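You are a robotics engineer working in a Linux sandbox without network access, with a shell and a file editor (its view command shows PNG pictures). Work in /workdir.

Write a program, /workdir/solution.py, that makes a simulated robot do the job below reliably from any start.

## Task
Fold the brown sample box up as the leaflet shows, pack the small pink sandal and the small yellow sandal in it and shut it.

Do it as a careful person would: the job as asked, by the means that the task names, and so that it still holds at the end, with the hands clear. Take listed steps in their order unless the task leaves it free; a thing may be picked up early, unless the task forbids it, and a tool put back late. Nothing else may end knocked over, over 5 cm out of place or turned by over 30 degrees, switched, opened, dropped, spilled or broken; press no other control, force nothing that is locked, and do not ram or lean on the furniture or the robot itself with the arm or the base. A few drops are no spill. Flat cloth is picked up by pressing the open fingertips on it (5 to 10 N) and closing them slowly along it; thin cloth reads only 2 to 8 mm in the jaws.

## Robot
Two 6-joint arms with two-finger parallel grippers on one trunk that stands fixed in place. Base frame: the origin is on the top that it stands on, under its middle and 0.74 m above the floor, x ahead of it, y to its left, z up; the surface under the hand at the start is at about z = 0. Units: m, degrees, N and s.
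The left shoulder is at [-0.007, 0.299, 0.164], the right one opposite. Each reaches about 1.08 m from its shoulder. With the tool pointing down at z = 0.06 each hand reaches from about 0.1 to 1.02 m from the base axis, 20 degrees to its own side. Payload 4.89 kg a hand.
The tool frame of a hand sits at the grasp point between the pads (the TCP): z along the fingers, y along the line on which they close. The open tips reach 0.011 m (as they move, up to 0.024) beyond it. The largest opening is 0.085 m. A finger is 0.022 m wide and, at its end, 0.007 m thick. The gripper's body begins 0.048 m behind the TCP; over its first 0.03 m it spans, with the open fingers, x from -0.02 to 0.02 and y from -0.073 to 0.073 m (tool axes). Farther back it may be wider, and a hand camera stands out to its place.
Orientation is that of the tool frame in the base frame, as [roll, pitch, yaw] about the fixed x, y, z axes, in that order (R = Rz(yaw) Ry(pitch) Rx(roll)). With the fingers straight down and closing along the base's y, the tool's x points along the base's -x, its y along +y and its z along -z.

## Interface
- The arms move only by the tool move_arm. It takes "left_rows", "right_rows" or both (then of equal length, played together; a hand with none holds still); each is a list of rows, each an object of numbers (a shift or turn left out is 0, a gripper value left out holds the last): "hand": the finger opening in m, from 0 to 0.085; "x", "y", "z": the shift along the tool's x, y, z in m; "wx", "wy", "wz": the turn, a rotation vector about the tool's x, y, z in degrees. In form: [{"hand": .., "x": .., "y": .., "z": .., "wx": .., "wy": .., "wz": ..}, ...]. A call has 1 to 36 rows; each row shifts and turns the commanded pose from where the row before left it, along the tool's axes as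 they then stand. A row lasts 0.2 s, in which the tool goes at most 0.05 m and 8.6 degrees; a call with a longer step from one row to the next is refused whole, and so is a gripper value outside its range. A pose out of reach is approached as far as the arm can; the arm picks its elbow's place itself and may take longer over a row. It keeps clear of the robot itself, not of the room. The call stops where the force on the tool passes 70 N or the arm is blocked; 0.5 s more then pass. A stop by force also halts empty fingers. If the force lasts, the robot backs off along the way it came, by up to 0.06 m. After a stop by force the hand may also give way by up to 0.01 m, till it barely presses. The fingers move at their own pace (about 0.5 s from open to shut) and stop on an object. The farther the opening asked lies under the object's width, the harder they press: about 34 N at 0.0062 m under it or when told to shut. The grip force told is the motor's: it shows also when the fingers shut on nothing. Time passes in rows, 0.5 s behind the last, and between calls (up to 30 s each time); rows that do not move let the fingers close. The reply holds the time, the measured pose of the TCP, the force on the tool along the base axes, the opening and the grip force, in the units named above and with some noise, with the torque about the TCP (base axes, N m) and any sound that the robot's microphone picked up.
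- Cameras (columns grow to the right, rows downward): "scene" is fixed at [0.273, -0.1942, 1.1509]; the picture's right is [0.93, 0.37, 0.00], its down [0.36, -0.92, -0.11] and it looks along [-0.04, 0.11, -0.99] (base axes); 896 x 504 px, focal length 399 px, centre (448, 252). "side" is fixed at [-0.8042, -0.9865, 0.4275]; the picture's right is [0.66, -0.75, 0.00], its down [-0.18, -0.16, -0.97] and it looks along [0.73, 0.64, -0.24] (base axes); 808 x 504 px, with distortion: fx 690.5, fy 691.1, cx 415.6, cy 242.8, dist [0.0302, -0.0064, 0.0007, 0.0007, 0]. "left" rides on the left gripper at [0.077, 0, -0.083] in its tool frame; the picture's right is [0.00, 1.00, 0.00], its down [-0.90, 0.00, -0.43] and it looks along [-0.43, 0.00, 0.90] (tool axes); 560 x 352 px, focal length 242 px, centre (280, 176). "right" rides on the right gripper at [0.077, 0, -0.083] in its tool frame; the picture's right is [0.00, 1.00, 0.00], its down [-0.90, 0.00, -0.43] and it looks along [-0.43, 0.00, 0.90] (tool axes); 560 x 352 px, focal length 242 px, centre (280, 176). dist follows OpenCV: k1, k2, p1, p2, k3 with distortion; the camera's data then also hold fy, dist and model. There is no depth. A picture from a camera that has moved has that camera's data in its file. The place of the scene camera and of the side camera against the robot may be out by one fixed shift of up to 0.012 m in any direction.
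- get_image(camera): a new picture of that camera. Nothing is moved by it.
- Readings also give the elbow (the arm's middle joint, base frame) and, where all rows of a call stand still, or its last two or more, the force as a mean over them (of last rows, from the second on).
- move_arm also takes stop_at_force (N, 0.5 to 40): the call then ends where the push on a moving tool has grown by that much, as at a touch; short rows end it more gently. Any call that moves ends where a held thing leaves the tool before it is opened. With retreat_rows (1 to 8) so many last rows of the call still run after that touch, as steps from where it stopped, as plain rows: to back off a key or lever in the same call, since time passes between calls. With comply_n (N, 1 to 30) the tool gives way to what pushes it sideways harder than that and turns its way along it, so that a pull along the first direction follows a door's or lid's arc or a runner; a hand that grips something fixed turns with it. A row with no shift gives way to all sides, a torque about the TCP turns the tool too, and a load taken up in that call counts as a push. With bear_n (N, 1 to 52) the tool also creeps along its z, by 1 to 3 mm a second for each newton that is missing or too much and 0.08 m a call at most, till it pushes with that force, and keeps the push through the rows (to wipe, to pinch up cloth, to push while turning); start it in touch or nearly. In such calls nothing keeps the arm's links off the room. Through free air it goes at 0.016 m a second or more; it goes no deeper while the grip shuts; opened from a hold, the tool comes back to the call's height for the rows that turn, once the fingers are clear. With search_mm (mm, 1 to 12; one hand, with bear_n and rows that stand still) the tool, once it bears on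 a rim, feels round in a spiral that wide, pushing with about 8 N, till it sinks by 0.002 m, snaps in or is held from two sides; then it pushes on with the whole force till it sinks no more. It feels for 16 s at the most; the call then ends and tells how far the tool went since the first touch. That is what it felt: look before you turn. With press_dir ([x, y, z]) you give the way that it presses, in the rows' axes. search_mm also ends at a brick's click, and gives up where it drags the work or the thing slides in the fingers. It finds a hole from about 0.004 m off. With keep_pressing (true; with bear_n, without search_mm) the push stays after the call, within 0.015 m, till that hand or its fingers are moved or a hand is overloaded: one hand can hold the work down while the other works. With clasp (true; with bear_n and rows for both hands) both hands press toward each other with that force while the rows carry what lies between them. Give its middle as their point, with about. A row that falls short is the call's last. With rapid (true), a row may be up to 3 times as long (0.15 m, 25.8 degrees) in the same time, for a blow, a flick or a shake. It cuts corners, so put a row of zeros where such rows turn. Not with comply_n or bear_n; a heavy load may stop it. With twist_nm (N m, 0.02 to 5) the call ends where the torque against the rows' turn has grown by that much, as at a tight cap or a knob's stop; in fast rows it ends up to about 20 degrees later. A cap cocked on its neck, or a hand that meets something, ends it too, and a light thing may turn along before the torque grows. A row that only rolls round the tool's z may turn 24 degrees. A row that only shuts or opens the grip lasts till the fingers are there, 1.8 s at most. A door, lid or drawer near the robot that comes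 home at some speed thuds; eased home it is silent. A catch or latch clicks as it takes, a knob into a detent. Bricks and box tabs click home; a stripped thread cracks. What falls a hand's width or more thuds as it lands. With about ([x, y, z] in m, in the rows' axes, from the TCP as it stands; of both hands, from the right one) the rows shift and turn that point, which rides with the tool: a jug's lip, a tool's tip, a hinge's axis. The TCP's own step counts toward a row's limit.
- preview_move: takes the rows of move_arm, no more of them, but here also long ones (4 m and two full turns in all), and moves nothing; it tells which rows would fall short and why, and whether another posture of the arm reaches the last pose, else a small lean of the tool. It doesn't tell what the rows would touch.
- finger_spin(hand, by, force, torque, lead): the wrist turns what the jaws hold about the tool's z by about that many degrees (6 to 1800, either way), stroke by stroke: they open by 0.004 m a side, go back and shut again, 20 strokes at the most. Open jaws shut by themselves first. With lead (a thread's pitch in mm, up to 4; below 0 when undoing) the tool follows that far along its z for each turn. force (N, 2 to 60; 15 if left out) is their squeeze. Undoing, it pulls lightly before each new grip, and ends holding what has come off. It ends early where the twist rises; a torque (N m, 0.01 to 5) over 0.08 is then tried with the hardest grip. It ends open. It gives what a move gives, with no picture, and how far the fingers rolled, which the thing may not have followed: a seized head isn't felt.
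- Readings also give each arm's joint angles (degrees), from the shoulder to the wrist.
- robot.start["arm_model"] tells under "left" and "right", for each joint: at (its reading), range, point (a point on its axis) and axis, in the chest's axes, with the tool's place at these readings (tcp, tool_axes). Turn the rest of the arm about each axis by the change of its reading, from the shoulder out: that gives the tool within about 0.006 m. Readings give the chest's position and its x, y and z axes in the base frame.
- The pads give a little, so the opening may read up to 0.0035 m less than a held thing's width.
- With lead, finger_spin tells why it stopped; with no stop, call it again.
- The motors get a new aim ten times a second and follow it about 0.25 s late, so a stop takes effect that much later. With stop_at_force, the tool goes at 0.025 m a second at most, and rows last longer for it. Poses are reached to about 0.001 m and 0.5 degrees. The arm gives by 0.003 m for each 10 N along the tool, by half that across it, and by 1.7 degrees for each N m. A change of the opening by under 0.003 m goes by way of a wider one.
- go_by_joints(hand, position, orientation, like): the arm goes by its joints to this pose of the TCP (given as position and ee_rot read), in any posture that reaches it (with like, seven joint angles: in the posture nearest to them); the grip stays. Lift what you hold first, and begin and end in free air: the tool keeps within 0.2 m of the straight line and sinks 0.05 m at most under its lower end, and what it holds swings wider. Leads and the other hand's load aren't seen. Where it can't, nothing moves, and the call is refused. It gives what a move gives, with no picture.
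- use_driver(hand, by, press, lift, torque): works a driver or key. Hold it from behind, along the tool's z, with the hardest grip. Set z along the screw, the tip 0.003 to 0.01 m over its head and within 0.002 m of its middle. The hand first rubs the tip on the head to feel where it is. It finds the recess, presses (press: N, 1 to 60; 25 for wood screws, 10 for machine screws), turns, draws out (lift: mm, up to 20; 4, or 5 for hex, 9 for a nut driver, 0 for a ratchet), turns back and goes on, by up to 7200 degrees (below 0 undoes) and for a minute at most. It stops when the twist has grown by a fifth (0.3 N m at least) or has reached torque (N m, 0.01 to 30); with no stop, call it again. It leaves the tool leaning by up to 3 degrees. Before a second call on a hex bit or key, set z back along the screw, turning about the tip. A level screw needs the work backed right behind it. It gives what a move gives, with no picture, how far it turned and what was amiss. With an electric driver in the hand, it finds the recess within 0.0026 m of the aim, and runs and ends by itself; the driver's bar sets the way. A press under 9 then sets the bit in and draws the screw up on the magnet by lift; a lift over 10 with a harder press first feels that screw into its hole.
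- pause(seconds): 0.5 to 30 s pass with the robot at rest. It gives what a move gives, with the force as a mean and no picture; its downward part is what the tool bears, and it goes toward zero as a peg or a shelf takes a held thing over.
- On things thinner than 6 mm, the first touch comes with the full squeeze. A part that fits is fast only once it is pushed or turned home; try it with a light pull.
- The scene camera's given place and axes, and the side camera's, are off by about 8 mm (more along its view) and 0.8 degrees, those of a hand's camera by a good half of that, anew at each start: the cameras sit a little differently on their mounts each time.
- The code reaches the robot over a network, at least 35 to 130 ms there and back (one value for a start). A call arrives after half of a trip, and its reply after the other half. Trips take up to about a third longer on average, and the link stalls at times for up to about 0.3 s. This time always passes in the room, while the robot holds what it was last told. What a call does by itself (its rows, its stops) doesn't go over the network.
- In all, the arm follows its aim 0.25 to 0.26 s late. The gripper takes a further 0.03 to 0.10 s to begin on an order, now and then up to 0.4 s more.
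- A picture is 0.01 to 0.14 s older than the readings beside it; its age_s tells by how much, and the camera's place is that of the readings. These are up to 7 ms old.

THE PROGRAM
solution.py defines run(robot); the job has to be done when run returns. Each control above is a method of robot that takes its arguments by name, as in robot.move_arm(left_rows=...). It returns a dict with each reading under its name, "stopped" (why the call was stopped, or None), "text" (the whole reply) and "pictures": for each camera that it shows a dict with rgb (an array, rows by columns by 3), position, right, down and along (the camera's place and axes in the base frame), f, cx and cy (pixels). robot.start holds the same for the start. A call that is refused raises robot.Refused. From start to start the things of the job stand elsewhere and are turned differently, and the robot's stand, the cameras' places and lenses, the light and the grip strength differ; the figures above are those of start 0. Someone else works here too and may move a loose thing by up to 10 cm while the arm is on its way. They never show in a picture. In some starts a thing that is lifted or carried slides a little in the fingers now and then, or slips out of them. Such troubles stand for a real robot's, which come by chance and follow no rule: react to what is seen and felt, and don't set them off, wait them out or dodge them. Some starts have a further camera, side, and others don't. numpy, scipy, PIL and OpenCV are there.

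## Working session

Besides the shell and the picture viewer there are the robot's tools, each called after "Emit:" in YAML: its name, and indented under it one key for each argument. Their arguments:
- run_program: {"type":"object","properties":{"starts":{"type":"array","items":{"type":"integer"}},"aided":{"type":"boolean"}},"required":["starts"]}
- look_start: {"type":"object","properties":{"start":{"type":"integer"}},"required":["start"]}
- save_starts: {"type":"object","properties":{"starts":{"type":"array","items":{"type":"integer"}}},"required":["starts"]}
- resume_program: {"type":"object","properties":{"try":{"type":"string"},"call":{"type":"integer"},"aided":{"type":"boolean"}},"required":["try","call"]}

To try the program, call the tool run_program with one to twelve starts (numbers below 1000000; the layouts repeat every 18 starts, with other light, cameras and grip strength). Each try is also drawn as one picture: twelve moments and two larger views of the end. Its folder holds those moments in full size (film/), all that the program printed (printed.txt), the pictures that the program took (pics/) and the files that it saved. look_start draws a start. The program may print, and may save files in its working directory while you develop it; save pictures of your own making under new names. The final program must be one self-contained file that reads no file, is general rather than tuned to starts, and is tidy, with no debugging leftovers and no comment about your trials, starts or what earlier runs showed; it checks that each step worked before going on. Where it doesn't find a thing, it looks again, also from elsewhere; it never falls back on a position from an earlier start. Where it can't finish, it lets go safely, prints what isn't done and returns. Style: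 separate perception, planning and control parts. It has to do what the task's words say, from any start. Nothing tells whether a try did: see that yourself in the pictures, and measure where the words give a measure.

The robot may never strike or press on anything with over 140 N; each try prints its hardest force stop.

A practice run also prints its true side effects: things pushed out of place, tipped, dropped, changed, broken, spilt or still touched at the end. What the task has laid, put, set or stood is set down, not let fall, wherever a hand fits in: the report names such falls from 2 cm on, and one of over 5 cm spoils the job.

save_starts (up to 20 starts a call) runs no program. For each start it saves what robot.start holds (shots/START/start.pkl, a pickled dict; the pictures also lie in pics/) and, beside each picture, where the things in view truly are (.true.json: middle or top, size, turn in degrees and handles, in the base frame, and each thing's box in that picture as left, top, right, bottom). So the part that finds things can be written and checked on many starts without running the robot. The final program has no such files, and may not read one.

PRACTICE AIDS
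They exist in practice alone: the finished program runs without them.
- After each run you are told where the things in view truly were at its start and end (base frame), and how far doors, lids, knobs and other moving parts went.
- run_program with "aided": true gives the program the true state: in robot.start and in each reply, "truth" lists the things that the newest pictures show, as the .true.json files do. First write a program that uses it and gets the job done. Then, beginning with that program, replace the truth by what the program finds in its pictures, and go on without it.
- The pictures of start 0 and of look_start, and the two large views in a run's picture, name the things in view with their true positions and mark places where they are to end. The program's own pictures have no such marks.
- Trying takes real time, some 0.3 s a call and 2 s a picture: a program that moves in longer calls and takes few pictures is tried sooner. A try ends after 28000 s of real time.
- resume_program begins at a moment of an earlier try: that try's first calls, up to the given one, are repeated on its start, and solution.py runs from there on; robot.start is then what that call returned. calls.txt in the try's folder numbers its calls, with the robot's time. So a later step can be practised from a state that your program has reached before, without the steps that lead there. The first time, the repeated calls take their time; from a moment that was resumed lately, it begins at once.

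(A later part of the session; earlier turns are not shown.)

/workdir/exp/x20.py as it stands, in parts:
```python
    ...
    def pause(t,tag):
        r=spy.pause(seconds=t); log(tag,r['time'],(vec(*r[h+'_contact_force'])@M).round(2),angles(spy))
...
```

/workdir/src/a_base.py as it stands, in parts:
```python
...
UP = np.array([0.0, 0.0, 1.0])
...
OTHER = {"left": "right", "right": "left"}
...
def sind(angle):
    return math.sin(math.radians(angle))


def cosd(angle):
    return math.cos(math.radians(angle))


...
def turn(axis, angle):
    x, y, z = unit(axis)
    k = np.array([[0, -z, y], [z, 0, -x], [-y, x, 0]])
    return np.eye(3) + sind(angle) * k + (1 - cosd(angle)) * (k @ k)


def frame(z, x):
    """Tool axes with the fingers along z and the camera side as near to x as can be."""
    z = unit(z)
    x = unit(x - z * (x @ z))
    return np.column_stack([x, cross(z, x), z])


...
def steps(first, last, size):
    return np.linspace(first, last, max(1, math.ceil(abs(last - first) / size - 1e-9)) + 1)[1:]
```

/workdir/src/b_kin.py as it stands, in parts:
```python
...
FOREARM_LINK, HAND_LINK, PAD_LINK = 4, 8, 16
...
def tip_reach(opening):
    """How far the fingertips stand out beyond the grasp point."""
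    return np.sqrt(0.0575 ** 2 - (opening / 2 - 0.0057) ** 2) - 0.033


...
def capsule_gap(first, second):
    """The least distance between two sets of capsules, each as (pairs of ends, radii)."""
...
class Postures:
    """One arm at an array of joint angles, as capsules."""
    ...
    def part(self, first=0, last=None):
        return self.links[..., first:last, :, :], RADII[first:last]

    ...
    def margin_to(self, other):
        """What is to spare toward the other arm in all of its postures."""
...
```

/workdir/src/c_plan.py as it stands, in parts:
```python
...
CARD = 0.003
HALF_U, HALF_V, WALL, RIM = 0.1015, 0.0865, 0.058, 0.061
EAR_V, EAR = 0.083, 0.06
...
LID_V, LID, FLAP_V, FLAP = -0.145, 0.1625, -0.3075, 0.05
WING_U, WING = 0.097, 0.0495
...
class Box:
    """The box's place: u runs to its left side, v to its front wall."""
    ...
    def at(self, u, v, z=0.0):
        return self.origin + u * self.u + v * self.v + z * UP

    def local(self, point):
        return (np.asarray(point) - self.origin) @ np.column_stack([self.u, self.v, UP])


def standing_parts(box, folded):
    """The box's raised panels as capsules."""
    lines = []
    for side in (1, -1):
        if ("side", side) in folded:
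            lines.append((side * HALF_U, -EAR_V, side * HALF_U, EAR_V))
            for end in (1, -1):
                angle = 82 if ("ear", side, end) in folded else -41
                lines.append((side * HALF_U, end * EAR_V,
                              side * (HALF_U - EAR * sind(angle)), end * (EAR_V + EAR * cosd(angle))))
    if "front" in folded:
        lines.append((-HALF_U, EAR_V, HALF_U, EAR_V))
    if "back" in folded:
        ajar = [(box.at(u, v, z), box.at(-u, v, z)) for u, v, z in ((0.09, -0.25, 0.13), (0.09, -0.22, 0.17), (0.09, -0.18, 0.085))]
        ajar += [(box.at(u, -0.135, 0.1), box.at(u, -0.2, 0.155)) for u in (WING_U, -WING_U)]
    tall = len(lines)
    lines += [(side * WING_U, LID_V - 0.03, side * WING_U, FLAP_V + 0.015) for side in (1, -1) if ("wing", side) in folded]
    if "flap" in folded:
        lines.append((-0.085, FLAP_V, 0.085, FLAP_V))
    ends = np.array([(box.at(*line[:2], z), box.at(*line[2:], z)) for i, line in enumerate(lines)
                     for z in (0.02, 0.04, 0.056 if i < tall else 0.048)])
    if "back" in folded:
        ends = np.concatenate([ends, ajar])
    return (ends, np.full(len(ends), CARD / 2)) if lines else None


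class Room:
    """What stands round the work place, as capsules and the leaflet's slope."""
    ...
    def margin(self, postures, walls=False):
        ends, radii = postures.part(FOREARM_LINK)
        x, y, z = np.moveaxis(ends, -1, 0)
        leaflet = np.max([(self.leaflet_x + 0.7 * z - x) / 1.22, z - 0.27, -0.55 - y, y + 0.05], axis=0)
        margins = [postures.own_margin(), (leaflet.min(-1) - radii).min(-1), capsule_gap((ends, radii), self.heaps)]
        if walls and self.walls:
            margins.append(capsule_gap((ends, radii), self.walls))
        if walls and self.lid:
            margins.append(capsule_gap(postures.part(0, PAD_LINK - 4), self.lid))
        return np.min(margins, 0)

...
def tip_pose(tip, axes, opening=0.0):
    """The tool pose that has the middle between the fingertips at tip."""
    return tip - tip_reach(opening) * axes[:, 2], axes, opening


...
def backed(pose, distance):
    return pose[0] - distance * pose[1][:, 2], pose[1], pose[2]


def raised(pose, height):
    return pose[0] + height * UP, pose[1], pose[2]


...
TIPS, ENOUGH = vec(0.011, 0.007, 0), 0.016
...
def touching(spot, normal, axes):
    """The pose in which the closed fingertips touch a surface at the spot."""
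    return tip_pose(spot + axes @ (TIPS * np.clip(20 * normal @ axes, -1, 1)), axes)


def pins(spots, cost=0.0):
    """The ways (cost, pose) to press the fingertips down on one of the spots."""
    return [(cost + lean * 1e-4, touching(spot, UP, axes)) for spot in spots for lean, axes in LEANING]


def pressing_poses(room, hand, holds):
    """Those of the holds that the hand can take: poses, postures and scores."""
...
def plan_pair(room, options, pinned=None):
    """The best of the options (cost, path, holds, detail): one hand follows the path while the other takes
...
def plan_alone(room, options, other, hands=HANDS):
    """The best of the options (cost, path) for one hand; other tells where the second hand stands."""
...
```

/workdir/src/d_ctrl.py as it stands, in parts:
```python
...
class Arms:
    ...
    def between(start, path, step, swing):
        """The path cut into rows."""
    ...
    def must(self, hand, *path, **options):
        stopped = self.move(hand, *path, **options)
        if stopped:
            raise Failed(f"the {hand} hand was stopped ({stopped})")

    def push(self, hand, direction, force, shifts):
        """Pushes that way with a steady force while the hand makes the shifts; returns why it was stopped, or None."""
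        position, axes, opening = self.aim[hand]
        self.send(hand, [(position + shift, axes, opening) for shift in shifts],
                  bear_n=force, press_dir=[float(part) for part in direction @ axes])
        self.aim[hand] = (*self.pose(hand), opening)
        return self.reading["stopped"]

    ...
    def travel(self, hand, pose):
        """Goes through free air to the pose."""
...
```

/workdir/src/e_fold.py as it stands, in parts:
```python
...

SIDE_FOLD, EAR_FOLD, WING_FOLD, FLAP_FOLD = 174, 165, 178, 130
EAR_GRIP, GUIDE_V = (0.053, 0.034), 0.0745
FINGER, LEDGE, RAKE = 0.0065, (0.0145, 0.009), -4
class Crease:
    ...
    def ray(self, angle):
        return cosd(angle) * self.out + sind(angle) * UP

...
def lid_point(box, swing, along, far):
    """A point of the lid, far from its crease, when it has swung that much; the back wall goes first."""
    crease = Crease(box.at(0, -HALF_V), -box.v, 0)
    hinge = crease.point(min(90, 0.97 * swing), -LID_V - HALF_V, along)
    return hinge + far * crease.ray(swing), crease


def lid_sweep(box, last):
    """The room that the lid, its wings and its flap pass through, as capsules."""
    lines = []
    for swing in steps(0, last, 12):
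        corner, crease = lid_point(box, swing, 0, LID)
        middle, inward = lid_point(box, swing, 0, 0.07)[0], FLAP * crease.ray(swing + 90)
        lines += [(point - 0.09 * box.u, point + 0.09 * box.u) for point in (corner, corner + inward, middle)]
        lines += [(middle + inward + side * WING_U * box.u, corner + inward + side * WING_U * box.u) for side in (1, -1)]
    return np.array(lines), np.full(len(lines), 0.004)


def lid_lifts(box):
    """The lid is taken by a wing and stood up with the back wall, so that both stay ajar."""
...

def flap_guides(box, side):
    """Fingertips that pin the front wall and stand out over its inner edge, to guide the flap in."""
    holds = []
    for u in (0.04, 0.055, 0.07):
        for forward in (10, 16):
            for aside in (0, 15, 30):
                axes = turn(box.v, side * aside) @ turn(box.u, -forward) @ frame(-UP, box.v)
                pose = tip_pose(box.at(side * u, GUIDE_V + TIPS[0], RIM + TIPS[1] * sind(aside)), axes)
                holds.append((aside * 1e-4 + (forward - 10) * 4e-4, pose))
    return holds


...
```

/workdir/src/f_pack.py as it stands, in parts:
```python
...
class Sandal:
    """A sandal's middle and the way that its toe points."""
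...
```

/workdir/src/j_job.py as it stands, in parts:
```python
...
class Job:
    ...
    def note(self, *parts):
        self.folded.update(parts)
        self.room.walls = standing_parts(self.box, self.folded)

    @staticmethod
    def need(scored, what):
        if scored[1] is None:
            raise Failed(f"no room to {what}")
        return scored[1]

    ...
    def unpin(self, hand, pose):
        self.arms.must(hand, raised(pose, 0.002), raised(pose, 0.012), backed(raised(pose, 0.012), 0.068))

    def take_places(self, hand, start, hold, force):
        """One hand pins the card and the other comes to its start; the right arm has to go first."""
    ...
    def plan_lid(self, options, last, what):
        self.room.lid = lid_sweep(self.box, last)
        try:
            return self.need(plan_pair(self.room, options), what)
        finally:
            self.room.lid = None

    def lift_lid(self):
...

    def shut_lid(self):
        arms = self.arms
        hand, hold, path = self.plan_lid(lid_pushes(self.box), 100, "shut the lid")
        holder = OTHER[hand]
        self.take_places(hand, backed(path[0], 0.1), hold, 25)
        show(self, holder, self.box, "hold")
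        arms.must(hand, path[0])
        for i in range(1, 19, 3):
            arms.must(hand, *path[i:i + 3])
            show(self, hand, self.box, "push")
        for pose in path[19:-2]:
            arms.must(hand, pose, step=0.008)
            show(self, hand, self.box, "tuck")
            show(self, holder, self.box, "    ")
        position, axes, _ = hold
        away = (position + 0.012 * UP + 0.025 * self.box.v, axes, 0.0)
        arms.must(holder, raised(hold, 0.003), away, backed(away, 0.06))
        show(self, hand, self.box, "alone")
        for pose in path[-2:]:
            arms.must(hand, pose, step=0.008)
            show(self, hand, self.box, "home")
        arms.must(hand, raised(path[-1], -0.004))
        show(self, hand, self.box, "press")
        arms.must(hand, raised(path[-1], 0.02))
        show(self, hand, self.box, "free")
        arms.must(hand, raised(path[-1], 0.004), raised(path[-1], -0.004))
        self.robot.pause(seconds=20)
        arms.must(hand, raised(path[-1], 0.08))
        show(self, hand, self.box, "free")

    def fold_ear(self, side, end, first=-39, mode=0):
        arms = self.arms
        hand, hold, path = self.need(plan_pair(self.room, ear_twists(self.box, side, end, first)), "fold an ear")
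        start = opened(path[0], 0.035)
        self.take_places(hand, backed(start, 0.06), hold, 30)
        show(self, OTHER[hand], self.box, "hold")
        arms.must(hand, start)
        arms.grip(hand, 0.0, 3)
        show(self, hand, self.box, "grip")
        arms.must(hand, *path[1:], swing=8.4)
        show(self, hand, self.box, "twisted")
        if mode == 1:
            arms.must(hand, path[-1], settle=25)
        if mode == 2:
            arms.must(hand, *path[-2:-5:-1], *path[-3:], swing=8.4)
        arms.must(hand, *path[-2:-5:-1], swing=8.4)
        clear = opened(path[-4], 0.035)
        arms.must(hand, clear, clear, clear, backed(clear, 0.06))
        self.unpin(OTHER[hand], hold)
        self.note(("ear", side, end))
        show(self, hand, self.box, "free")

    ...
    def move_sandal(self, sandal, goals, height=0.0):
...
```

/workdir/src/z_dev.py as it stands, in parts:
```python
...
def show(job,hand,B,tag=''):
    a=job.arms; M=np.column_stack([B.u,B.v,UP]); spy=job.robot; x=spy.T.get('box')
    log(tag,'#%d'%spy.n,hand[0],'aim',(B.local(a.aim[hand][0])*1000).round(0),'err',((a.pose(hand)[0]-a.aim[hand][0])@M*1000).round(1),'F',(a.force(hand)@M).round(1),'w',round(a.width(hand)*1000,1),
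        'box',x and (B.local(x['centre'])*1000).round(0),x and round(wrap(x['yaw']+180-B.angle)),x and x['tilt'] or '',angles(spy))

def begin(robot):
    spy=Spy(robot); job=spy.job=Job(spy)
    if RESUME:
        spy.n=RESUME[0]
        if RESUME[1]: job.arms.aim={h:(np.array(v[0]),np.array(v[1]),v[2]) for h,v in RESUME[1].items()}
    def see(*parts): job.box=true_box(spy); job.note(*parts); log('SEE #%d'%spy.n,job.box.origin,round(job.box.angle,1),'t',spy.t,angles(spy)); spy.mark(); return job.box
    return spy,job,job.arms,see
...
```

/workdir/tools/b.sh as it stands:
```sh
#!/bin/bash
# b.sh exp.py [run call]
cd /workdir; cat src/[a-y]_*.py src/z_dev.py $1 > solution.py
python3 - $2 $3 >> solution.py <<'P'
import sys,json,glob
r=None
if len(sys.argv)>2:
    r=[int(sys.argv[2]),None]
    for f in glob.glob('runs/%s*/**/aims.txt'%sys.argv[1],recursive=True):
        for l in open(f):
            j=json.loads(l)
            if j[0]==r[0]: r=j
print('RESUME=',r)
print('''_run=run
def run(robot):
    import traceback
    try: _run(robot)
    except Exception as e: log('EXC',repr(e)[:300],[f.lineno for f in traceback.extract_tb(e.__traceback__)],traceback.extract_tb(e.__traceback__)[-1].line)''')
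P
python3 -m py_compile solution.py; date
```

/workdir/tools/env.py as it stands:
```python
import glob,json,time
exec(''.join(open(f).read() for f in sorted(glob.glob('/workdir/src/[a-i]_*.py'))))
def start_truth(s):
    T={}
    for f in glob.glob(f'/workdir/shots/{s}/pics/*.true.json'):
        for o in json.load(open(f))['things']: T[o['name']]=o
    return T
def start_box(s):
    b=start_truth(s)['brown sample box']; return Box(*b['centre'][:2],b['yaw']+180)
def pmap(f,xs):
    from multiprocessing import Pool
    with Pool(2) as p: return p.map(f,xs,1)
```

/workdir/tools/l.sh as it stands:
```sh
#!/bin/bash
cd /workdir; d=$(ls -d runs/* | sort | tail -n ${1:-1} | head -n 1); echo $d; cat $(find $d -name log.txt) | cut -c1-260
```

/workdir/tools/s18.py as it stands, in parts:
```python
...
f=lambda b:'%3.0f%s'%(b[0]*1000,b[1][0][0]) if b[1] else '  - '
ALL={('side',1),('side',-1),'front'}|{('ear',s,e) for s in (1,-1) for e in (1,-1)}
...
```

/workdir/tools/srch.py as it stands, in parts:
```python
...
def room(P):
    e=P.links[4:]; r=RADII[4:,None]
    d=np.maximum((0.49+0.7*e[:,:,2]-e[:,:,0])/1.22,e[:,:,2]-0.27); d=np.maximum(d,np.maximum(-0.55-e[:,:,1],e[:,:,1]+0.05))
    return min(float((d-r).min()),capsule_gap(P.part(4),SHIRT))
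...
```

```bash
cd /workdir && python3 - <<'E'
import re
s=open('src/e_fold.py').read()
s=s.replace("174, 165, 178, 130","174, 165, 178, 120")
s=s.replace("EAR_GRIP, GUIDE_V = (0.053, 0.034), 0.0745","EAR_GRIP, GUIDE_V, FLAP_REST, TUCK_GAP = (0.053, 0.034), 0.0745, 62, 23.5")
s=s.replace("""        lines += [(point - 0.09 * box.u, point + 0.09 * box.u) for point in (corner, corner + inward, middle)]
""","""        lines += [(point - half * box.u, point + half * box.u) for point, half in
                  ((corner, 0.09), (corner + FLAP * crease.ray(swing + FLAP_REST), 0.078), (middle, 0.09))]
""")
i=s.index("def flap_guides")
s=s[:i]+'''def straddle(box, along, axes, gap):
    """Open jaws with one fingertip behind the back wall and the other on the lid, which gapes that much."""
    forward = axes[:, 1] * np.sign(axes[:, 1] @ box.v)
    reach = 0.085 * forward @ box.v
    front = box.at(along, reach - HALF_V - CARD / 2, RIM + (reach - CARD / 2) * sind(gap) / cosd(gap))
    return tip_pose(front - 0.0425 * forward, axes, 0.085)


def lid_pushes(box):
    """The fingers get behind the lid that is ajar and push it over, till they straddle its crease."""
    holds = pins([box.at(u, EAR_V, RIM) for u in (0.09, -0.09)])
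    for along in (0.0, 0.025, -0.025, 0.05, -0.05):
        for first in (0, 15):
            for last in (35, 30):
                for camera in (1, -1):
                    path = []
                    for swing in (18, *steps(18, 135, 6.5)):
                        back = np.interp(swing, (40, 120), (first, last))
                        axes = turn(box.u, back) @ frame(-UP, camera * box.u)
                        corner, crease = lid_point(box, swing, along, LID)
                        if swing < 90 - back:
                            path.append(touching(corner + 0.03 * axes[:, 2] - 0.008 * box.v, crease.ray(-back), axes))
                        else:
                            spot = corner - np.interp(swing, (105, 135), (0.03, 0.05)) * crease.ray(swing)
                            path.append(touching(spot + 0.004 * crease.ray(swing - 90), crease.ray(swing - 90), axes))
                    path.insert(0, (path[0][0] - 0.025 * box.v, *path[0][1:]))
                    forward = turn(box.u, last) @ box.v
                    for opening in (0.02, 0.04, 0.06, 0.085):
                        position, _, before = path[-1]
                        path.append(tip_pose(position + tip_reach(before) * axes[:, 2] - (opening - before) / 2 * forward, axes, opening))
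                    tuck = straddle(box, along, axes, TUCK_GAP)
                    path += [(tuck[0] - 0.008 * box.v + 0.012 * UP, *tuck[1:]), (tuck[0] - 0.005 * box.v, *tuck[1:]), tuck]
                    yield ((35 - last) * 8e-4 + abs(along) * 0.05, [backed(path[0], 0.1), *path[::4], straddle(box, along, axes, 0)],
                           holds, (path, along))


def flap_shoves(box, along):
    """The fingers' narrow side pushes the flap's edge in over the front wall."""
    for aside in (0, 15, -15):
        for camera in (1, -1):
            axes = turn(box.v, aside) @ frame(-UP, camera * box.v)
            end, start = (tip_pose(box.at(along, v + TIPS[0], RIM + 0.003 + TIPS[1] * abs(sind(aside))), axes) for v in (GUIDE_V, 0.125))
            yield abs(aside) * 1e-4 + (camera < 0) * 0.1, [raised(start, 0.05), start, end]
'''
open('src/e_fold.py','w').write(s)
s=open('src/c_plan.py').read()
s=s.replace("capsule_gap(postures.part(0, PAD_LINK - 4), self.lid)","capsule_gap(postures.part(), self.lid)")
open('src/c_plan.py','w').write(s)
s=open('src/j_job.py').read()
i=s.index("    def shut_lid"); j=s.index("    def fold_ear")
s=s[:i]+'''    def shut_lid(self):
        arms, box = self.arms, self.box
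        hand, hold, (path, along) = self.plan_lid(lid_pushes(box), 180 - TUCK_GAP, "shut the lid")
        holder, axes = OTHER[hand], path[-1][1]
        self.take_places(hand, backed(path[0], 0.1), hold, 25)
        show(self, holder, self.box, "hold")
        arms.must(hand, path[0])
        for i in range(1, len(path) - 7, 4):
            arms.must(hand, *path[i:min(i + 4, len(path) - 7)])
            show(self, hand, self.box, "push")
        arms.must(hand, *path[-7:-3], step=0.01)
        show(self, hand, self.box, "open")
        arms.must(hand, *path[-3:], step=0.01)
        show(self, hand, self.box, "straddle")
        self.unpin(holder, hold)
        self.room.lid = lid_sweep(box, 180 - TUCK_GAP)
        over, start, end = self.need(plan_alone(self.room, flap_shoves(box, along), arms.aim, (holder,)), "tuck the flap in")[1]
        arms.travel(holder, over)
        self.room.lid = None
        arms.must(holder, start)
        show(self, holder, self.box, "before")
        for pose in arms.between(start, [end], 0.013, 5):
            arms.must(holder, pose, step=0.007)
            show(self, holder, self.box, "shove")
        for gap in (18, 13):
            arms.must(hand, straddle(box, along, axes, gap), step=0.004)
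            show(self, hand, self.box, "in")
        arms.must(holder, raised(start, 0.003), over)
        show(self, hand, self.box, "alone")
        for gap in (6, 0, -3):
            arms.must(hand, straddle(box, along, axes, gap), step=0.004)
            show(self, hand, self.box, "home")
        position, _, opening = arms.aim[hand]
        clear = (position - 0.006 * box.v + 0.004 * UP, axes, opening)
        arms.must(hand, clear, raised(clear, 0.1))
        show(self, hand, self.box, "free")
        self.robot.pause(seconds=10)
        show(self, hand, self.box, "later")

'''+s[j:]
open('src/j_job.py','w').write(s)
E
cat > tools/s20.py <<'E'
import os; os.environ['OPENBLAS_NUM_THREADS']='1'
import sys
exec(open('/workdir/tools/s18.py').read().split("def job")[0])
def job(a):
    B=Box(*a); room=Room(); o=[]; M=np.column_stack([B.u,B.v,UP]).T
    c=round(min(clear(B,0,1,0))*1000)
    if c<0: return a,'clr',c
    room.walls=standing_parts(B,ALL|{('wing',1),('wing',-1),'flap'})
    room.lid=lid_sweep(B,90); r1=plan_pair(room,lid_lifts(B))
    room.lid=lid_sweep(B,156); r=plan_pair(room,lid_pushes(B))
    o+=['clr',c,'lift',f(r1),r1[1] and round(B.local(r1[1][2][0][0])[0]*1000),'shut',f(r)]
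    if r[1]:
        h,hold,(push,al)=r[1]
        o+=['end',(B.local(push[-1][0])*1000).round(),(M@push[0][1][:,[0,2]]).T.round(1).tolist(),(M@push[-1][1][:,2]).round(2),'hold',(B.local(hold[0])*1000).round(),(M@hold[1][:,2]).round(1).tolist()]
        o+=['shove',f(plan_alone(room,flap_shoves(B,al),{h:push[-1]},(OTHER[h],)))]
    return a,*o
for r in pmap(job,eval(sys.argv[1])): print(*r)
E
python3 tools/s20.py "[(x,y,a) for x,y in ((0.19,-0.13),(0.175,-0.11),(0.16,-0.09),(0.19,-0.1)) for a in (25,37,50,65)]"
```

```text
(0.19, -0.13, 25) clr -2
(0.19, -0.13, 37) clr 31 lift   7r 97 shut   - 
(0.19, -0.13, 50) clr 8 lift  12l 97 shut   - 
(0.19, -0.13, 65) clr -22
(0.175, -0.11, 25) clr -7
(0.175, -0.11, 37) clr 31 lift   7r 97 shut   - 
(0.175, -0.11, 50) clr 10 lift  14l 97 shut   - 
(0.175, -0.11, 65) clr -34
(0.16, -0.09, 25) clr -12
(0.16, -0.09, 37) clr 20 lift   7r 97 shut   - 
(0.16, -0.09, 50) clr 3 lift  12l 97 shut   - 
(0.16, -0.09, 65) clr -47
(0.19, -0.1, 25) clr 11 lift  12r 97 shut   - 
(0.19, -0.1, 37) clr 13 lift   7r 97 shut   - 
(0.19, -0.1, 50) clr -8
(0.19, -0.1, 65) clr -50
```

```bash
cd /workdir && cat > tools/s21.py <<'E'
import os; os.environ['OPENBLAS_NUM_THREADS']='1'
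import sys
exec(open('/workdir/tools/s18.py').read().split("def job")[0])
def job(a):
    B=Box(*a); room=Room(); o=[]; M=np.column_stack([B.u,B.v,UP]).T
    room.walls=standing_parts(B,ALL|{('wing',1),('wing',-1),'flap'})
    room.lid=lid_sweep(B,156)
    opts=list(lid_pushes(B))
    P=Postures.along('right',*[o[1] for o in opts]); m=room.margin(P); i=np.argmax(m.min(1))
    poses,holder,margins=pressing_poses(room,'left',opts[0][2])
    return a,i,(m[i]*1000).round().astype(int),(m.max(0)*1000).round().astype(int),len(poses),len(poses) and round(margins.max()*1000),len(poses) and round(np.minimum(margins,holder.margin_to(P[i])).max()*1000)
for r in pmap(job,eval(sys.argv[1])): print(*r)
E
python3 tools/s21.py "[(x,y,a) for x,y in ((0.19,-0.13),(0.175,-0.11),(0.16,-0.09),(0.19,-0.1)) for a in (25,37,50,65)]"
```

```text
(0.19, -0.13, 25) 26 [61 43 56 69 49 42 35 39 26] [69 58 67 77 79 67 52 39 26] 0 0 0
(0.19, -0.13, 37) 25 [61 61 61 70 80 87 70 55 44] [69 69 71 76 83 87 73 55 44] 0 0 0
(0.19, -0.13, 50) 0 [61 48 61 68 77 85 73 57 45] [68 66 70 75 81 87 88 70 61] 0 0 0
(0.19, -0.13, 65) 32 [61 27 61 66 72 76 56 53 51] [61 27 69 74 79 84 85 78 67] 0 0 0
(0.175, -0.11, 25) 27 [61 37 53 69 79 68 55 28 24] [70 51 62 78 79 68 55 37 24] 0 0 0
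(0.175, -0.11, 37) 27 [61 61 61 69 78 86 71 53 42] [70 70 72 77 84 86 71 53 42] 0 0 0
(0.175, -0.11, 50) 9 [61 47 61 69 79 87 78 63 52] [70 68 71 76 83 88 86 67 57] 0 0 0
(0.175, -0.11, 65) 32 [61 40 61 67 74 80 64 60 49] [66 40 69 75 80 85 87 77 66] 0 0 0
(0.16, -0.09, 25) 27 [61 32 51 70 80 71 56 35 23] [70 45 58 77 80 71 56 35 23] 0 0 0
(0.16, -0.09, 37) 27 [61 57 61 69 79 85 70 52 41] [70 71 72 78 85 85 70 52 41] 0 0 0
(0.16, -0.09, 50) 9 [61 60 61 69 79 88 77 62 51] [70 69 72 77 83 89 86 68 55] 0 0 0
(0.16, -0.09, 65) 32 [61 52 61 67 75 82 74 60 48] [68 52 69 75 81 87 88 76 65] 0 0 0
(0.19, -0.1, 25) 27 [61 43 59 69 79 77 62 43 31] [70 56 67 78 84 77 62 43 31] 0 0 0
(0.19, -0.1, 37) 27 [61 61 61 69 78 87 77 60 49] [70 70 72 78 84 90 77 60 49] 0 0 0
(0.19, -0.1, 50) 1 [61 48 61 69 78 87 71 61 50] [69 68 71 76 83 88 90 70 60] 0 0 0
(0.19, -0.1, 65) 32 [61 27 61 67 74 81 81 68 51] [61 27 70 75 80 86 87 76 65] 0 0 0
```

```bash
cd /workdir && python3 - <<'E'
s=open('src/e_fold.py').read()
s=s.replace("""        middle, inward = lid_point(box, swing, 0, 0.07)[0], FLAP * crease.ray(swing + 90)
""","""        middle, front = (lid_point(box, swing, 0, far)[0] for far in (0.06, 0.136))
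        inward = WING * crease.ray(swing + 90)
""")
s=s.replace("corner + inward + side * WING_U * box.u) for side","front + inward + side * WING_U * box.u) for side")
s=s.replace("for u in (0.09, -0.09)])\n    for along in (0.0, 0.025, -0.025, 0.05","for u in (0.095, -0.095)])\n    for along in (0.0, 0.025, -0.025, 0.05")
open('src/e_fold.py','w').write(s)
E
python3 tools/s20.py "[(x,y,a) for x,y in ((0.19,-0.13),(0.175,-0.11)) for a in (37,44,50)]"
```

```text
(0.19, -0.13, 37) clr 31 lift   7r 97 shut   2r end [ 25. -60.  75.] [[1.0, -0.0, 0.0], [0.0, 0.3, -1.0]] [ 0.    0.57 -0.82] hold [98. 81. 88.] [-0.6, -0.1, -0.8] shove  30l
(0.19, -0.13, 44) clr 22 lift  12l 97 shut   1r end [ -0. -60.  75.] [[1.0, -0.0, 0.0], [0.0, 0.3, -1.0]] [-0.    0.57 -0.82] hold [98. 80. 88.] [-0.6, -0.0, -0.8] shove  25l
(0.19, -0.13, 50) clr 8 lift  12l 97 shut   1r end [ -0. -60.  75.] [[-1.0, -0.0, -0.0], [0.0, 0.3, -1.0]] [ 0.    0.57 -0.82] hold [98. 80. 88.] [-0.6, 0.0, -0.8] shove  22l
(0.175, -0.11, 37) clr 31 lift   7l 97 shut   2r end [ 25. -60.  75.] [[1.0, -0.0, 0.0], [0.0, 0.3, -1.0]] [ 0.    0.57 -0.82] hold [98. 81. 88.] [-0.6, -0.1, -0.8] shove  28l
(0.175, -0.11, 44) clr 20 lift  11l 97 shut   1r end [  0. -60.  75.] [[1.0, -0.0, 0.0], [0.0, 0.3, -1.0]] [-0.    0.57 -0.82] hold [98. 80. 88.] [-0.6, -0.0, -0.8] shove   4l
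(0.175, -0.11, 50) clr 10 lift  14l 97 shut   1r end [ -0. -60.  75.] [[-1.0, -0.0, -0.0], [0.0, 0.3, -1.0]] [ 0.    0.57 -0.82] hold [98. 80. 88.] [-0.6, 0.0, -0.8] shove  -2l
```

```bash
cd /workdir && cat > exp/x21.py <<'E'
def run(robot):
    spy,job,a,see=begin(robot); B=see(*ALL,'front',('wing',1),('wing',-1),'flap')
    job.lift_lid(); B=see()
    job.move_sandal(Sandal(0.103,0.168,-169),[(0,Sandal(*B.at(0,-0.04)[:2],B.angle+t)) for t in (0,180)],CARD); B=see()
    job.shut_lid(); see()
E
tools/b.sh exp/x21.py 056 225
```

```text
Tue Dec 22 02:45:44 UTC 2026
```

Emit:
resume_program:
  try: "056_start0"
  call: 225
  aided: true

```text
start 0: the program ran to its end; ended at 620 s after 54 calls; force stops 0; side effects: sample box lid is still touched; picture: runs/061_start0/film.png
truly, at the start (base frame, m): brown sample box middle [0.153, -0.208, 0.002], turned -178.0 degrees; small pink sandal middle [0.058, 0.243, 0.015], turned 25.0 degrees; brown sample box inside top [0.153, -0.21, 0.003], turned -178.0 degrees; small yellow sandal middle [0.193, 0.066, 0.015], turned -149.0 degrees; box leaflet middle [0.609, -0.33, 0.133], turned -93.0 degrees; grey t-shirt middle [0.43, -0.019, 0.047]; folded teal t-shirt middle [0.467, -0.724, 0.029], turned -89.0 degrees; folded teal t-shirt middle [0.484, -0.719, 0.009], turned -91.0 degrees; brown sample box left lid wing middle [0.28, -0.434, 0.002], turned to 0.0 degrees (shut 90.0, open 0.0); jewel stud middle [0.438, 0.234, 0.022], turned 0.0 degrees; brown sample box left back ear middle [0.287, -0.317, 0.002], turned to 0.0 degrees (shut 90.0, open 0.0); low glitter strap middle [0.524, 0.302, 0.025], turned 0.0 degrees; tall silver strap middle [0.47, 0.302, 0.034], turned 0.0 degrees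; brown sample box left front ear middle [0.28, -0.092, 0.002], turned to -0.0 degrees (shut 90.0, open 0.0)
truly, at the end (base frame, m): brown sample box middle [0.18, -0.112, 0.002], turned -139.0 degrees; small pink sandal middle [0.058, 0.243, 0.015], turned 25.0 degrees; brown sample box inside top [0.181, -0.114, 0.003], turned -139.0 degrees; small yellow sandal middle [0.099, 0.18, 0.015], turned -166.0 degrees; brown sample box lid middle [0.223, -0.162, 0.125], turned to 53.2 degrees (shut 90.0, open 0.0); brown sample box wall top middle [0.125, -0.049, 0.06], turned to 80.9 degrees (shut 90.0, open 0.0); brown sample box lid flap middle [0.18, -0.112, 0.189], turned to 71.6 degrees (shut 90.0, open 0.0); brown sample box front wall middle [0.123, -0.046, 0.031], turned to 89.6 degrees (shut 90.0, open 0.0); brown sample box inner wall middle [0.128, -0.052, 0.032], turned to 98.3 degrees (shut 90.0, open 0.0); brown sample box back wall middle [0.243, -0.186, 0.029], turned to 68.0 degrees (shut 90.0, open 0.0); brown sample box left front ear middle [0.18, -0.002, 0.03], turned to 89.6 degrees (shut 90.0, open 0.0); brown sample box right lid wing middle [0.136, -0.209, 0.116], turned to 92.3 degrees (shut 90.0, open 0.0); brown sample box left back ear middle [0.289, -0.129, 0.03], turned to 89.4 degrees (shut 90.0, open 0.0); brown sample box right back ear middle [0.179, -0.224, 0.031], turned to 87.9 degrees (shut 90.0, open 0.0); brown sample box left side middle [0.257, -0.046, 0.031], turned to 90.1 degrees (shut 90.0, open 0.0); brown sample box right side middle [0.102, -0.179, 0.031], turned to 88.8 degrees (shut 90.0, open 0.0)
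truly, parts that move: brown sample box left lid wing turns from 90 (shut) to 0 (open) degrees: 0 at the start, 0 to 92 on the way, 91.2 at the end; brown sample box left back ear turns from 90 (shut) to 0 (open) degrees: 0 at the start, 0 to 94.1 on the way, 89.4 at the end; brown sample box left front ear turns from 90 (shut) to 0 (open) degrees: -0 at the start, -0 to 89.6 on the way, 89.6 at the end; brown sample box left side turns from 90 (shut) to 0 (open) degrees: 90.2 at the start, 90.1 to 90.3 on the way, 90.1 at the end; brown sample box wall top turns from 90 (shut) to 0 (open) degrees: 81.3 at the start, 80.9 to 81.3 on the way, 80.9 at the end; brown sample box inner wall turns from 90 (shut) to 0 (open) degrees: 97.9 at the start, 97.9 to 98.3 on the way, 98.3 at the end; brown sample box front wall turns from 90 (shut) to 0 (open) degrees: 89.6 at the start, 89.5 to 89.6 on the way, 89.6 at the end; brown sample box back wall turns from 90 (shut) to 0 (open) degrees: 0 at the start, 0 to 90.5 on the way, 68 at the end
```

```bash
cd /workdir && tools/l.sh
```

```text
runs/061_start0
SEE #225 [ 0.191 -0.129  0.   ] 36.6 t 0 fw=90 iw=98 lbe=94 lfe=90 llw=92 ls=90 rbe=87 rs=89 wt=81
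hold #231 l aim [-1.  4. 12.] err [ 0.8  1.5 16.3] F [ 4.3  0.8 34.3] w 0.0 box [-1. -1.  1.] 0  fw=90 iw=98 lbe=94 lfe=90 llw=92 ls=90 lf=70 rbe=87 rs=89 wt=81
grip #233 r aim [  97. -245.   34.] err [-2.4  0.7  2.5] F [ 2.9 -0.6  0.4] w 2.9 box [-1. -0.  1.] -1  fw=90 iw=98 lbe=94 lfe=90 llw=91 ls=90 lf=70 rbe=87 rs=89 wt=81
up #234 r aim [  97. -208.  109.] err [-2.5 -0.5  1.4] F [ 2.  -8.4  1.1] w 3.1 box [-1. -0.  1.] -1  bw=31 fw=90 iw=98 lbe=94 lfe=90 llw=91 ls=90 lid=-2 lf=70 rbe=87 rs=89 wt=81
up #235 r aim [  97. -139.  154.] err [-2.6 -0.1  3.4] F [ 3.5 -3.7 -1.9] w 3.1 box [-1. -0.  1.] -1  bw=64 fw=90 iw=98 lbe=94 lfe=90 llw=91 ls=90 lid=-7 lf=70 rbe=88 rs=89 wt=81
up #236 r aim [ 97. -56. 160.] err [-3.  -1.1  4.1] F [ 6.4 -3.8  4.4] w 3.1 box [-1. -0.  1.] -1  bw=90 fw=90 iw=98 lbe=94 lfe=90 llw=91 ls=90 lid=-2 lf=70 rbe=90 rs=89 wt=81
free #240 r aim [  97. -176.  196.] err [-3.3 -0.6  1.8] F [-0.4 -0.4 -0.8] w 40.1 box [-1. -0.  2.] -1  bw=36 fw=90 iw=98 lbe=94 lfe=90 llw=90 ls=90 lf=70 rbe=87 rs=89 wt=81
SEE #240 [ 0.19 -0.13  0.  ] 36.0 t 548.7 bw=36 fw=90 iw=98 lbe=94 lfe=90 llw=90 ls=90 lf=70 rbe=87 rs=89 wt=81
gripped #244 l aim [112. 289.  27.] err [ 2.6 -1.   5. ] F [ 0.4 -2.4  6.3] w 35.9 box [-2. -2.  2.] 2  fw=90 iw=98 lbe=94 lfe=90 ls=90 rs=89 wt=81
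  NOTE #245 ['stopped in row 3 (left hand): the held thing left the tool; the commanded pose is now the measured one'] [([0.1134, 0.1703, 0.0707], [0.1, 0.2, -0.4], [0.01, 0.03, -0.03])]
down #248 l aim [  8. -40.  31.] err [-0.1  1.7  0.6] F [-0.2 -0.2 -0.3] w 20.7 box [-2. -2.  2.] 2  bw=30 fw=90 iw=98 lbe=94 lfe=90 llw=90 ls=90 lid=-2 rbe=87 rlw=93 rs=89 wt=81
SEE #250 [ 0.19  -0.133  0.   ] 38.0 t 568.4 bw=30 fw=90 iw=98 lbe=94 lfe=90 llw=90 ls=90 lid=-2 rbe=87 rlw=93 rs=89 wt=81
hold #256 l aim [98. 81. 71.] err [0.7 0.1 9.9] F [-0.5  1.6 22.9] w 0.0 box [4. 6. 2.] 4  bw=33 fw=90 iw=98 lbe=94 lfe=90 llw=90 ls=90 lid=-2 lf=70 rlw=93 wt=81
push #258 r aim [  25. -276.  128.] err [ 1.7 -3.8 -1.1] F [ 0.2 -1.3  1.4] w 0.0 box [4. 6. 2.] 4  bw=37 fw=90 iw=98 lbe=94 lfe=90 llw=90 ls=90 lf=71 rlw=93 rs=89 wt=81
push #259 r aim [  25. -199.  190.] err [ 1.6 -0.7 -1.5] F [ 0.5 -0.3  0.4] w 0.0 box [4. 6. 2.] 4  bw=59 fw=90 iw=98 lbe=94 lfe=90 llw=90 ls=90 lid=2 lf=71 rbe=87 rlw=93 wt=81
push #260 r aim [  25. -112.  211.] err [ 1.9 -4.3 -2.3] F [-0.7 -1.5 -0.2] w 0.0 box [4. 6. 2.] 4  bw=81 fw=90 iw=98 lbe=94 lfe=90 llw=90 ls=90 lid=5 lf=71 rbe=89 rlw=93 wt=81
push #261 r aim [ 25. -55. 191.] err [ 1.  -4.  -0.6] F [-0.1 -1.3  1. ] w 0.0 box [4. 6. 2.] 4  bw=90 fw=90 iw=98 lbe=94 lfe=90 llw=90 ls=90 lid=18 lf=71 rbe=90 rlw=93 wt=81
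push #262 r aim [ 25. -29. 158.] err [ 1.8 -2.9 -1.2] F [ 0.1 -0.6  1.1] w 0.0 box [4. 6. 2.] 4  bw=90 fw=90 iw=98 lbe=94 lfe=90 llw=90 ls=90 lid=39 lf=71 rbe=90 rlw=93 wt=81
open #263 r aim [ 25. -57. 123.] err [-0.4 -2.4 -2. ] F [ 0.2 -1.3  0.5] w 85.0 box [4. 6. 2.] 4  bw=90 fw=90 iw=98 lbe=94 lfe=90 llw=90 ls=90 lid=40 lf=71 rbe=90 rlw=93 wt=81
straddle #264 r aim [ 25. -60.  75.] err [ 0.3 -2.8  0.6] F [-3.1 -2.7  7.2] w 85.8 box [4. 6. 2.] 4  bw=90 fw=90 iw=98 lbe=94 lfe=90 llw=92 ls=90 lid=60 lf=71 rbe=90 rlw=93 wt=81
before #267 l aim [ 25. 136.  88.] err [0.7 0.3 0.1] F [-0.3 -0.1 -0.3] w 0.0 box [ 5. 10.  2.] 3  bw=90 fw=90 iw=98 lbe=94 lfe=90 llw=91 ls=90 lid=61 lf=71 rbe=90 rlw=93 wt=81
shove #268 l aim [ 25. 123.  88.] err [ 1.4 -1.2 -0.7] F [-0.1 -0.6  1.1] w 0.0 box [ 5. 10.  2.] 3  bw=90 fw=90 iw=98 lbe=94 lfe=90 llw=91 ls=90 lid=61 lf=71 rbe=90 rlw=93 wt=81
shove #269 l aim [ 25. 111.  88.] err [ 1.7  0.1 -0. ] F [ 0.4  0.6 -0.1] w 0.0 box [ 5. 10.  2.] 3  bw=90 fw=90 iw=98 lbe=94 lfe=90 llw=91 ls=90 lid=60 lf=81 rbe=90 rlw=93 wt=81
shove #270 l aim [25. 98. 88.] err [ 1.4 -0.1 -0.4] F [0.4 0.7 0.1] w 0.0 box [ 5. 10.  2.] 3  bw=90 fw=90 iw=98 lbe=94 lfe=90 llw=91 ls=90 lid=60 lf=98 rbe=90 rlw=93 wt=81
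shove #271 l aim [25. 86. 88.] err [1.5 0.2 0.6] F [-0.4  3.1 -0.3] w 0.0 box [ 5. 10.  2.] 3  bw=88 fw=90 iw=98 lbe=94 lfe=90 llw=91 ls=90 lid=62 lf=110 rbe=90 rlw=93 wt=81
in #272 r aim [ 25. -60.  68.] err [ 1.  -2.6  2.6] F [ 0.  -3.8 11.9] w 86.4 box [ 5. 10.  2.] 3  bw=85 fw=90 iw=98 lbe=90 lfe=90 llw=91 ls=90 lid=69 lf=108 rbe=89 rlw=93 wt=81
in #273 r aim [ 25. -60.  62.] err [ 1.5 -3.3  4.2] F [ 0.3 -3.5 15.4] w 86.4 box [6. 8. 2.] 2  bw=86 fw=90 iw=98 lbe=89 lfe=90 llw=91 ls=90 lid=73 lf=106 rbe=89 rlw=92 wt=81
alone #274 r aim [ 25. -60.  62.] err [ 1.1 -2.   0.8] F [ 0.1 -0.5  5. ] w 85.0 box [6. 8. 2.] 2  bw=90 fw=90 iw=98 lbe=90 lfe=90 llw=91 ls=90 lid=72 lf=96 rbe=90 rlw=92 wt=81
home #275 r aim [ 25. -60.  53.] err [ 1.2 -3.4  7.3] F [-5.4 -3.8 29.4] w 85.7 box [6. 8. 1.] 2  bw=88 fw=90 iw=98 lbe=90 lfe=90 llw=91 ls=90 lid=75 lf=93 rbe=90 rlw=92 wt=81
home #276 r aim [ 25. -60.  46.] err [ 1.3 -4.5 13. ] F [-6.  -2.4 48.1] w 85.7 box [6. 8. 1.] 2  bw=86 fw=90 iw=98 lbe=89 lfe=90 llw=91 ls=90 lid=76 lf=91 rbe=89 rlw=92 wt=81
home #277 r aim [ 25. -60.  42.] err [ 1.6 -4.2 15.7] F [-11.5   0.4  62.3] w 85.7 box [6. 8. 1.] 2  bw=86 fw=90 iw=98 lbe=89 lfe=90 llw=91 ls=90 lid=76 lf=91 rbe=89 rlw=92 wt=81
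free #278 r aim [ 25. -66. 146.] err [-0.9 -1.5 -2. ] F [-0.   0.3 -0.1] w 85.1 box [ 5. 23.  2.] 3  bw=68 fw=90 iw=98 lbe=89 lfe=90 llw=91 ls=90 lid=53 lf=72 rbe=88 rlw=92 wt=81
later #279 r aim [ 25. -66. 146.] err [-0.9 -1.5 -2. ] F [-0.   0.3 -0.1] w 85.1 box [ 5. 23.  2.] 3  bw=68 fw=90 iw=98 lbe=89 lfe=90 llw=91 ls=90 lid=53 lf=72 rbe=88 rlw=92 wt=81
SEE #279 [ 0.18  -0.112  0.   ] 41.0 t 619.8 bw=68 fw=90 iw=98 lbe=89 lfe=90 llw=91 ls=90 lid=53 lf=72 rbe=88 rlw=92 wt=81
```

```bash
cd /workdir && python3 - <<'E'
s=open('src/c_plan.py').read()
i=s.index('    if "back" in folded:\n        ajar'); j=s.index("    tall = len(lines)")
s=s[:i]+s[j:]
s=s.replace('''    if "back" in folded:
        ends = np.concatenate([ends, ajar])
''','')
s=s.replace('''    lines += [(side * WING_U, LID_V - 0.03, side * WING_U, FLAP_V + 0.015) for side in (1, -1) if ("wing", side) in folded]
    if "flap" in folded:
        lines.append((-0.085, FLAP_V, 0.085, FLAP_V))
''','''    if "back" not in folded:
        lines += [(side * WING_U, LID_V - 0.03, side * WING_U, FLAP_V + 0.015) for side in (1, -1) if ("wing", side) in folded]
        if "flap" in folded:
            lines.append((-0.085, FLAP_V - 0.012, 0.085, FLAP_V - 0.012))
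''')
open('src/c_plan.py','w').write(s)
s=open('src/e_fold.py').read()
s=s.replace("def lid_sweep(box, last):","def lid_sweep(box, first, last):").replace("for swing in steps(0, last, 12):\n        corner","for swing in (first, *steps(first, last, 12)):\n        corner")
s=s.replace('''            axes = turn(box.v, aside) @ frame(-UP, camera * box.v)
            end, start = (tip_pose(box.at(along, v + TIPS[0], RIM + 0.003 + TIPS[1] * abs(sind(aside))), axes) for v in (GUIDE_V, 0.125))
            yield abs(aside) * 1e-4 + (camera < 0) * 0.1, [raised(start, 0.05), start, end]
''','''            start, middle, end = (
                tip_pose(box.at(along, v + TIPS[0], RIM + 0.004 + TIPS[1] * abs(sind(aside))),
                         turn(box.v, aside) @ turn(box.u, -forward) @ frame(-UP, camera * box.v))
                for v, forward in ((0.125, 0), (0.092, 0), (GUIDE_V, 10)))
            yield abs(aside) * 1e-4 + (camera < 0) * 0.1, [raised(start, 0.05), start, middle, end]
''')
s=s.replace("FLAP_REST, TUCK_GAP = (0.053, 0.034), 0.0745, 62, 23.5","FLAP_REST, TUCK_GAP, AJAR = (0.053, 0.034), 0.0745, 62, 23.5, (26, 40)")
open('src/e_fold.py','w').write(s)
s=open('src/j_job.py').read()
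s=s.replace('''        self.room.walls = standing_parts(self.box, self.folded)
''','''        self.room.walls = standing_parts(self.box, self.folded)
        self.room.lid = lid_sweep(self.box, *AJAR) if "back" in self.folded else None
''')
s=s.replace('''        self.room.lid = lid_sweep(self.box, last)
        try:
            return self.need(plan_pair(self.room, options), what)
        finally:
            self.room.lid = None
''','''        self.room.lid = lid_sweep(self.box, 0, last)
        scored = plan_pair(self.room, options)
        self.note()
        return self.need(scored, what)
''')
s=s.replace('''        self.room.lid = lid_sweep(box, 180 - TUCK_GAP)
        over, start, end = self''','''        self.room.lid = lid_sweep(box, 175 - TUCK_GAP, 180 - TUCK_GAP)
        over, start, middle, end = self''')
s=s.replace("arms.between(start, [end], 0.013, 5)","arms.between(start, [middle, end], 0.02, 11)")
s=s.replace("for gap in (18, 13):","for gap in (17, 11):").replace("for gap in (6, 0, -3):","for gap in (5, 0, -3):")
open('src/j_job.py','w').write(s)
E
cat > exp/x21.py <<'E'
def run(robot):
    spy,job,a,see=begin(robot); B=see(*ALL,'front',('wing',1),('wing',-1),'flap','back')
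    job.shut_lid(); see()
E
tools/b.sh exp/x21.py 061 240
```

```text
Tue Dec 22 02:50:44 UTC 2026
```

Emit:
resume_program:
  try: "061_start0"
  call: 240
  aided: true

```text
start 0: the program ran to its end; ended at 599 s after 27 calls; force stops 0; side effects: none; picture: runs/062_start0/film.png
truly, at the start (base frame, m): brown sample box middle [0.153, -0.208, 0.002], turned -178.0 degrees; small pink sandal middle [0.058, 0.243, 0.015], turned 25.0 degrees; brown sample box inside top [0.153, -0.21, 0.003], turned -178.0 degrees; small yellow sandal middle [0.193, 0.066, 0.015], turned -149.0 degrees; box leaflet middle [0.609, -0.33, 0.133], turned -93.0 degrees; grey t-shirt middle [0.43, -0.019, 0.047]; folded teal t-shirt middle [0.467, -0.724, 0.029], turned -89.0 degrees; folded teal t-shirt middle [0.484, -0.719, 0.009], turned -91.0 degrees; brown sample box left lid wing middle [0.28, -0.434, 0.002], turned to 0.0 degrees (shut 90.0, open 0.0); jewel stud middle [0.438, 0.234, 0.022], turned 0.0 degrees; brown sample box left back ear middle [0.287, -0.317, 0.002], turned to 0.0 degrees (shut 90.0, open 0.0); low glitter strap middle [0.524, 0.302, 0.025], turned 0.0 degrees; tall silver strap middle [0.47, 0.302, 0.034], turned 0.0 degrees; brown sample box left front ear middle [0.28, -0.092, 0.002], turned to -0.0 degrees (shut 90.0, open 0.0)
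truly, at the end (base frame, m): brown sample box middle [0.188, -0.131, 0.002], turned -144.0 degrees; small pink sandal middle [0.058, 0.243, 0.015], turned 25.0 degrees; brown sample box inside top [0.189, -0.132, 0.003], turned -144.0 degrees; small yellow sandal middle [0.103, 0.168, 0.015], turned -169.0 degrees; brown sample box wall top middle [0.139, -0.063, 0.06], turned to 81.3 degrees (shut 90.0, open 0.0); brown sample box lid middle [0.192, -0.137, 0.057], turned to 93.8 degrees (shut 90.0, open 0.0); brown sample box back wall middle [0.24, -0.202, 0.031], turned to 87.9 degrees (shut 90.0, open 0.0); brown sample box front wall middle [0.137, -0.061, 0.031], turned to 89.6 degrees (shut 90.0, open 0.0); brown sample box left back ear middle [0.295, -0.156, 0.03], turned to 89.8 degrees (shut 90.0, open 0.0); brown sample box inner wall middle [0.142, -0.066, 0.032], turned to 98.0 degrees (shut 90.0, open 0.0); brown sample box lid flap middle [0.144, -0.07, 0.03], turned to 86.0 degrees (shut 90.0, open 0.0); brown sample box left front ear middle [0.198, -0.021, 0.03], turned to 89.6 degrees (shut 90.0, open 0.0); brown sample box left lid wing middle [0.269, -0.078, 0.034], turned to 90.5 degrees (shut 90.0, open 0.0); brown sample box left side middle [0.27, -0.072, 0.031], turned to 90.2 degrees (shut 90.0, open 0.0); brown sample box right back ear middle [0.178, -0.241, 0.031], turned to 89.8 degrees (shut 90.0, open 0.0); brown sample box right lid wing middle [0.113, -0.191, 0.034], turned to 92.7 degrees (shut 90.0, open 0.0)
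truly, parts that move: brown sample box left lid wing turns from 90 (shut) to 0 (open) degrees: 0 at the start, 0 to 92 on the way, 90.5 at the end; brown sample box left back ear turns from 90 (shut) to 0 (open) degrees: 0 at the start, 0 to 94.1 on the way, 89.8 at the end; brown sample box left front ear turns from 90 (shut) to 0 (open) degrees: -0 at the start, -0 to 90 on the way, 89.6 at the end; brown sample box left side turns from 90 (shut) to 0 (open) degrees: 90.2 at the start, 90.2 to 90.2 on the way, 90.2 at the end; brown sample box wall top turns from 90 (shut) to 0 (open) degrees: 81.3 at the start, 81.2 to 81.3 on the way, 81.3 at the end; brown sample box inner wall turns from 90 (shut) to 0 (open) degrees: 97.9 at the start, 97.9 to 98 on the way, 98 at the end; brown sample box front wall turns from 90 (shut) to 0 (open) degrees: 89.6 at the start, 89.6 to 90.4 on the way, 89.6 at the end; brown sample box back wall turns from 90 (shut) to 0 (open) degrees: 0 at the start, 0 to 90.5 on the way, 87.9 at the end
```

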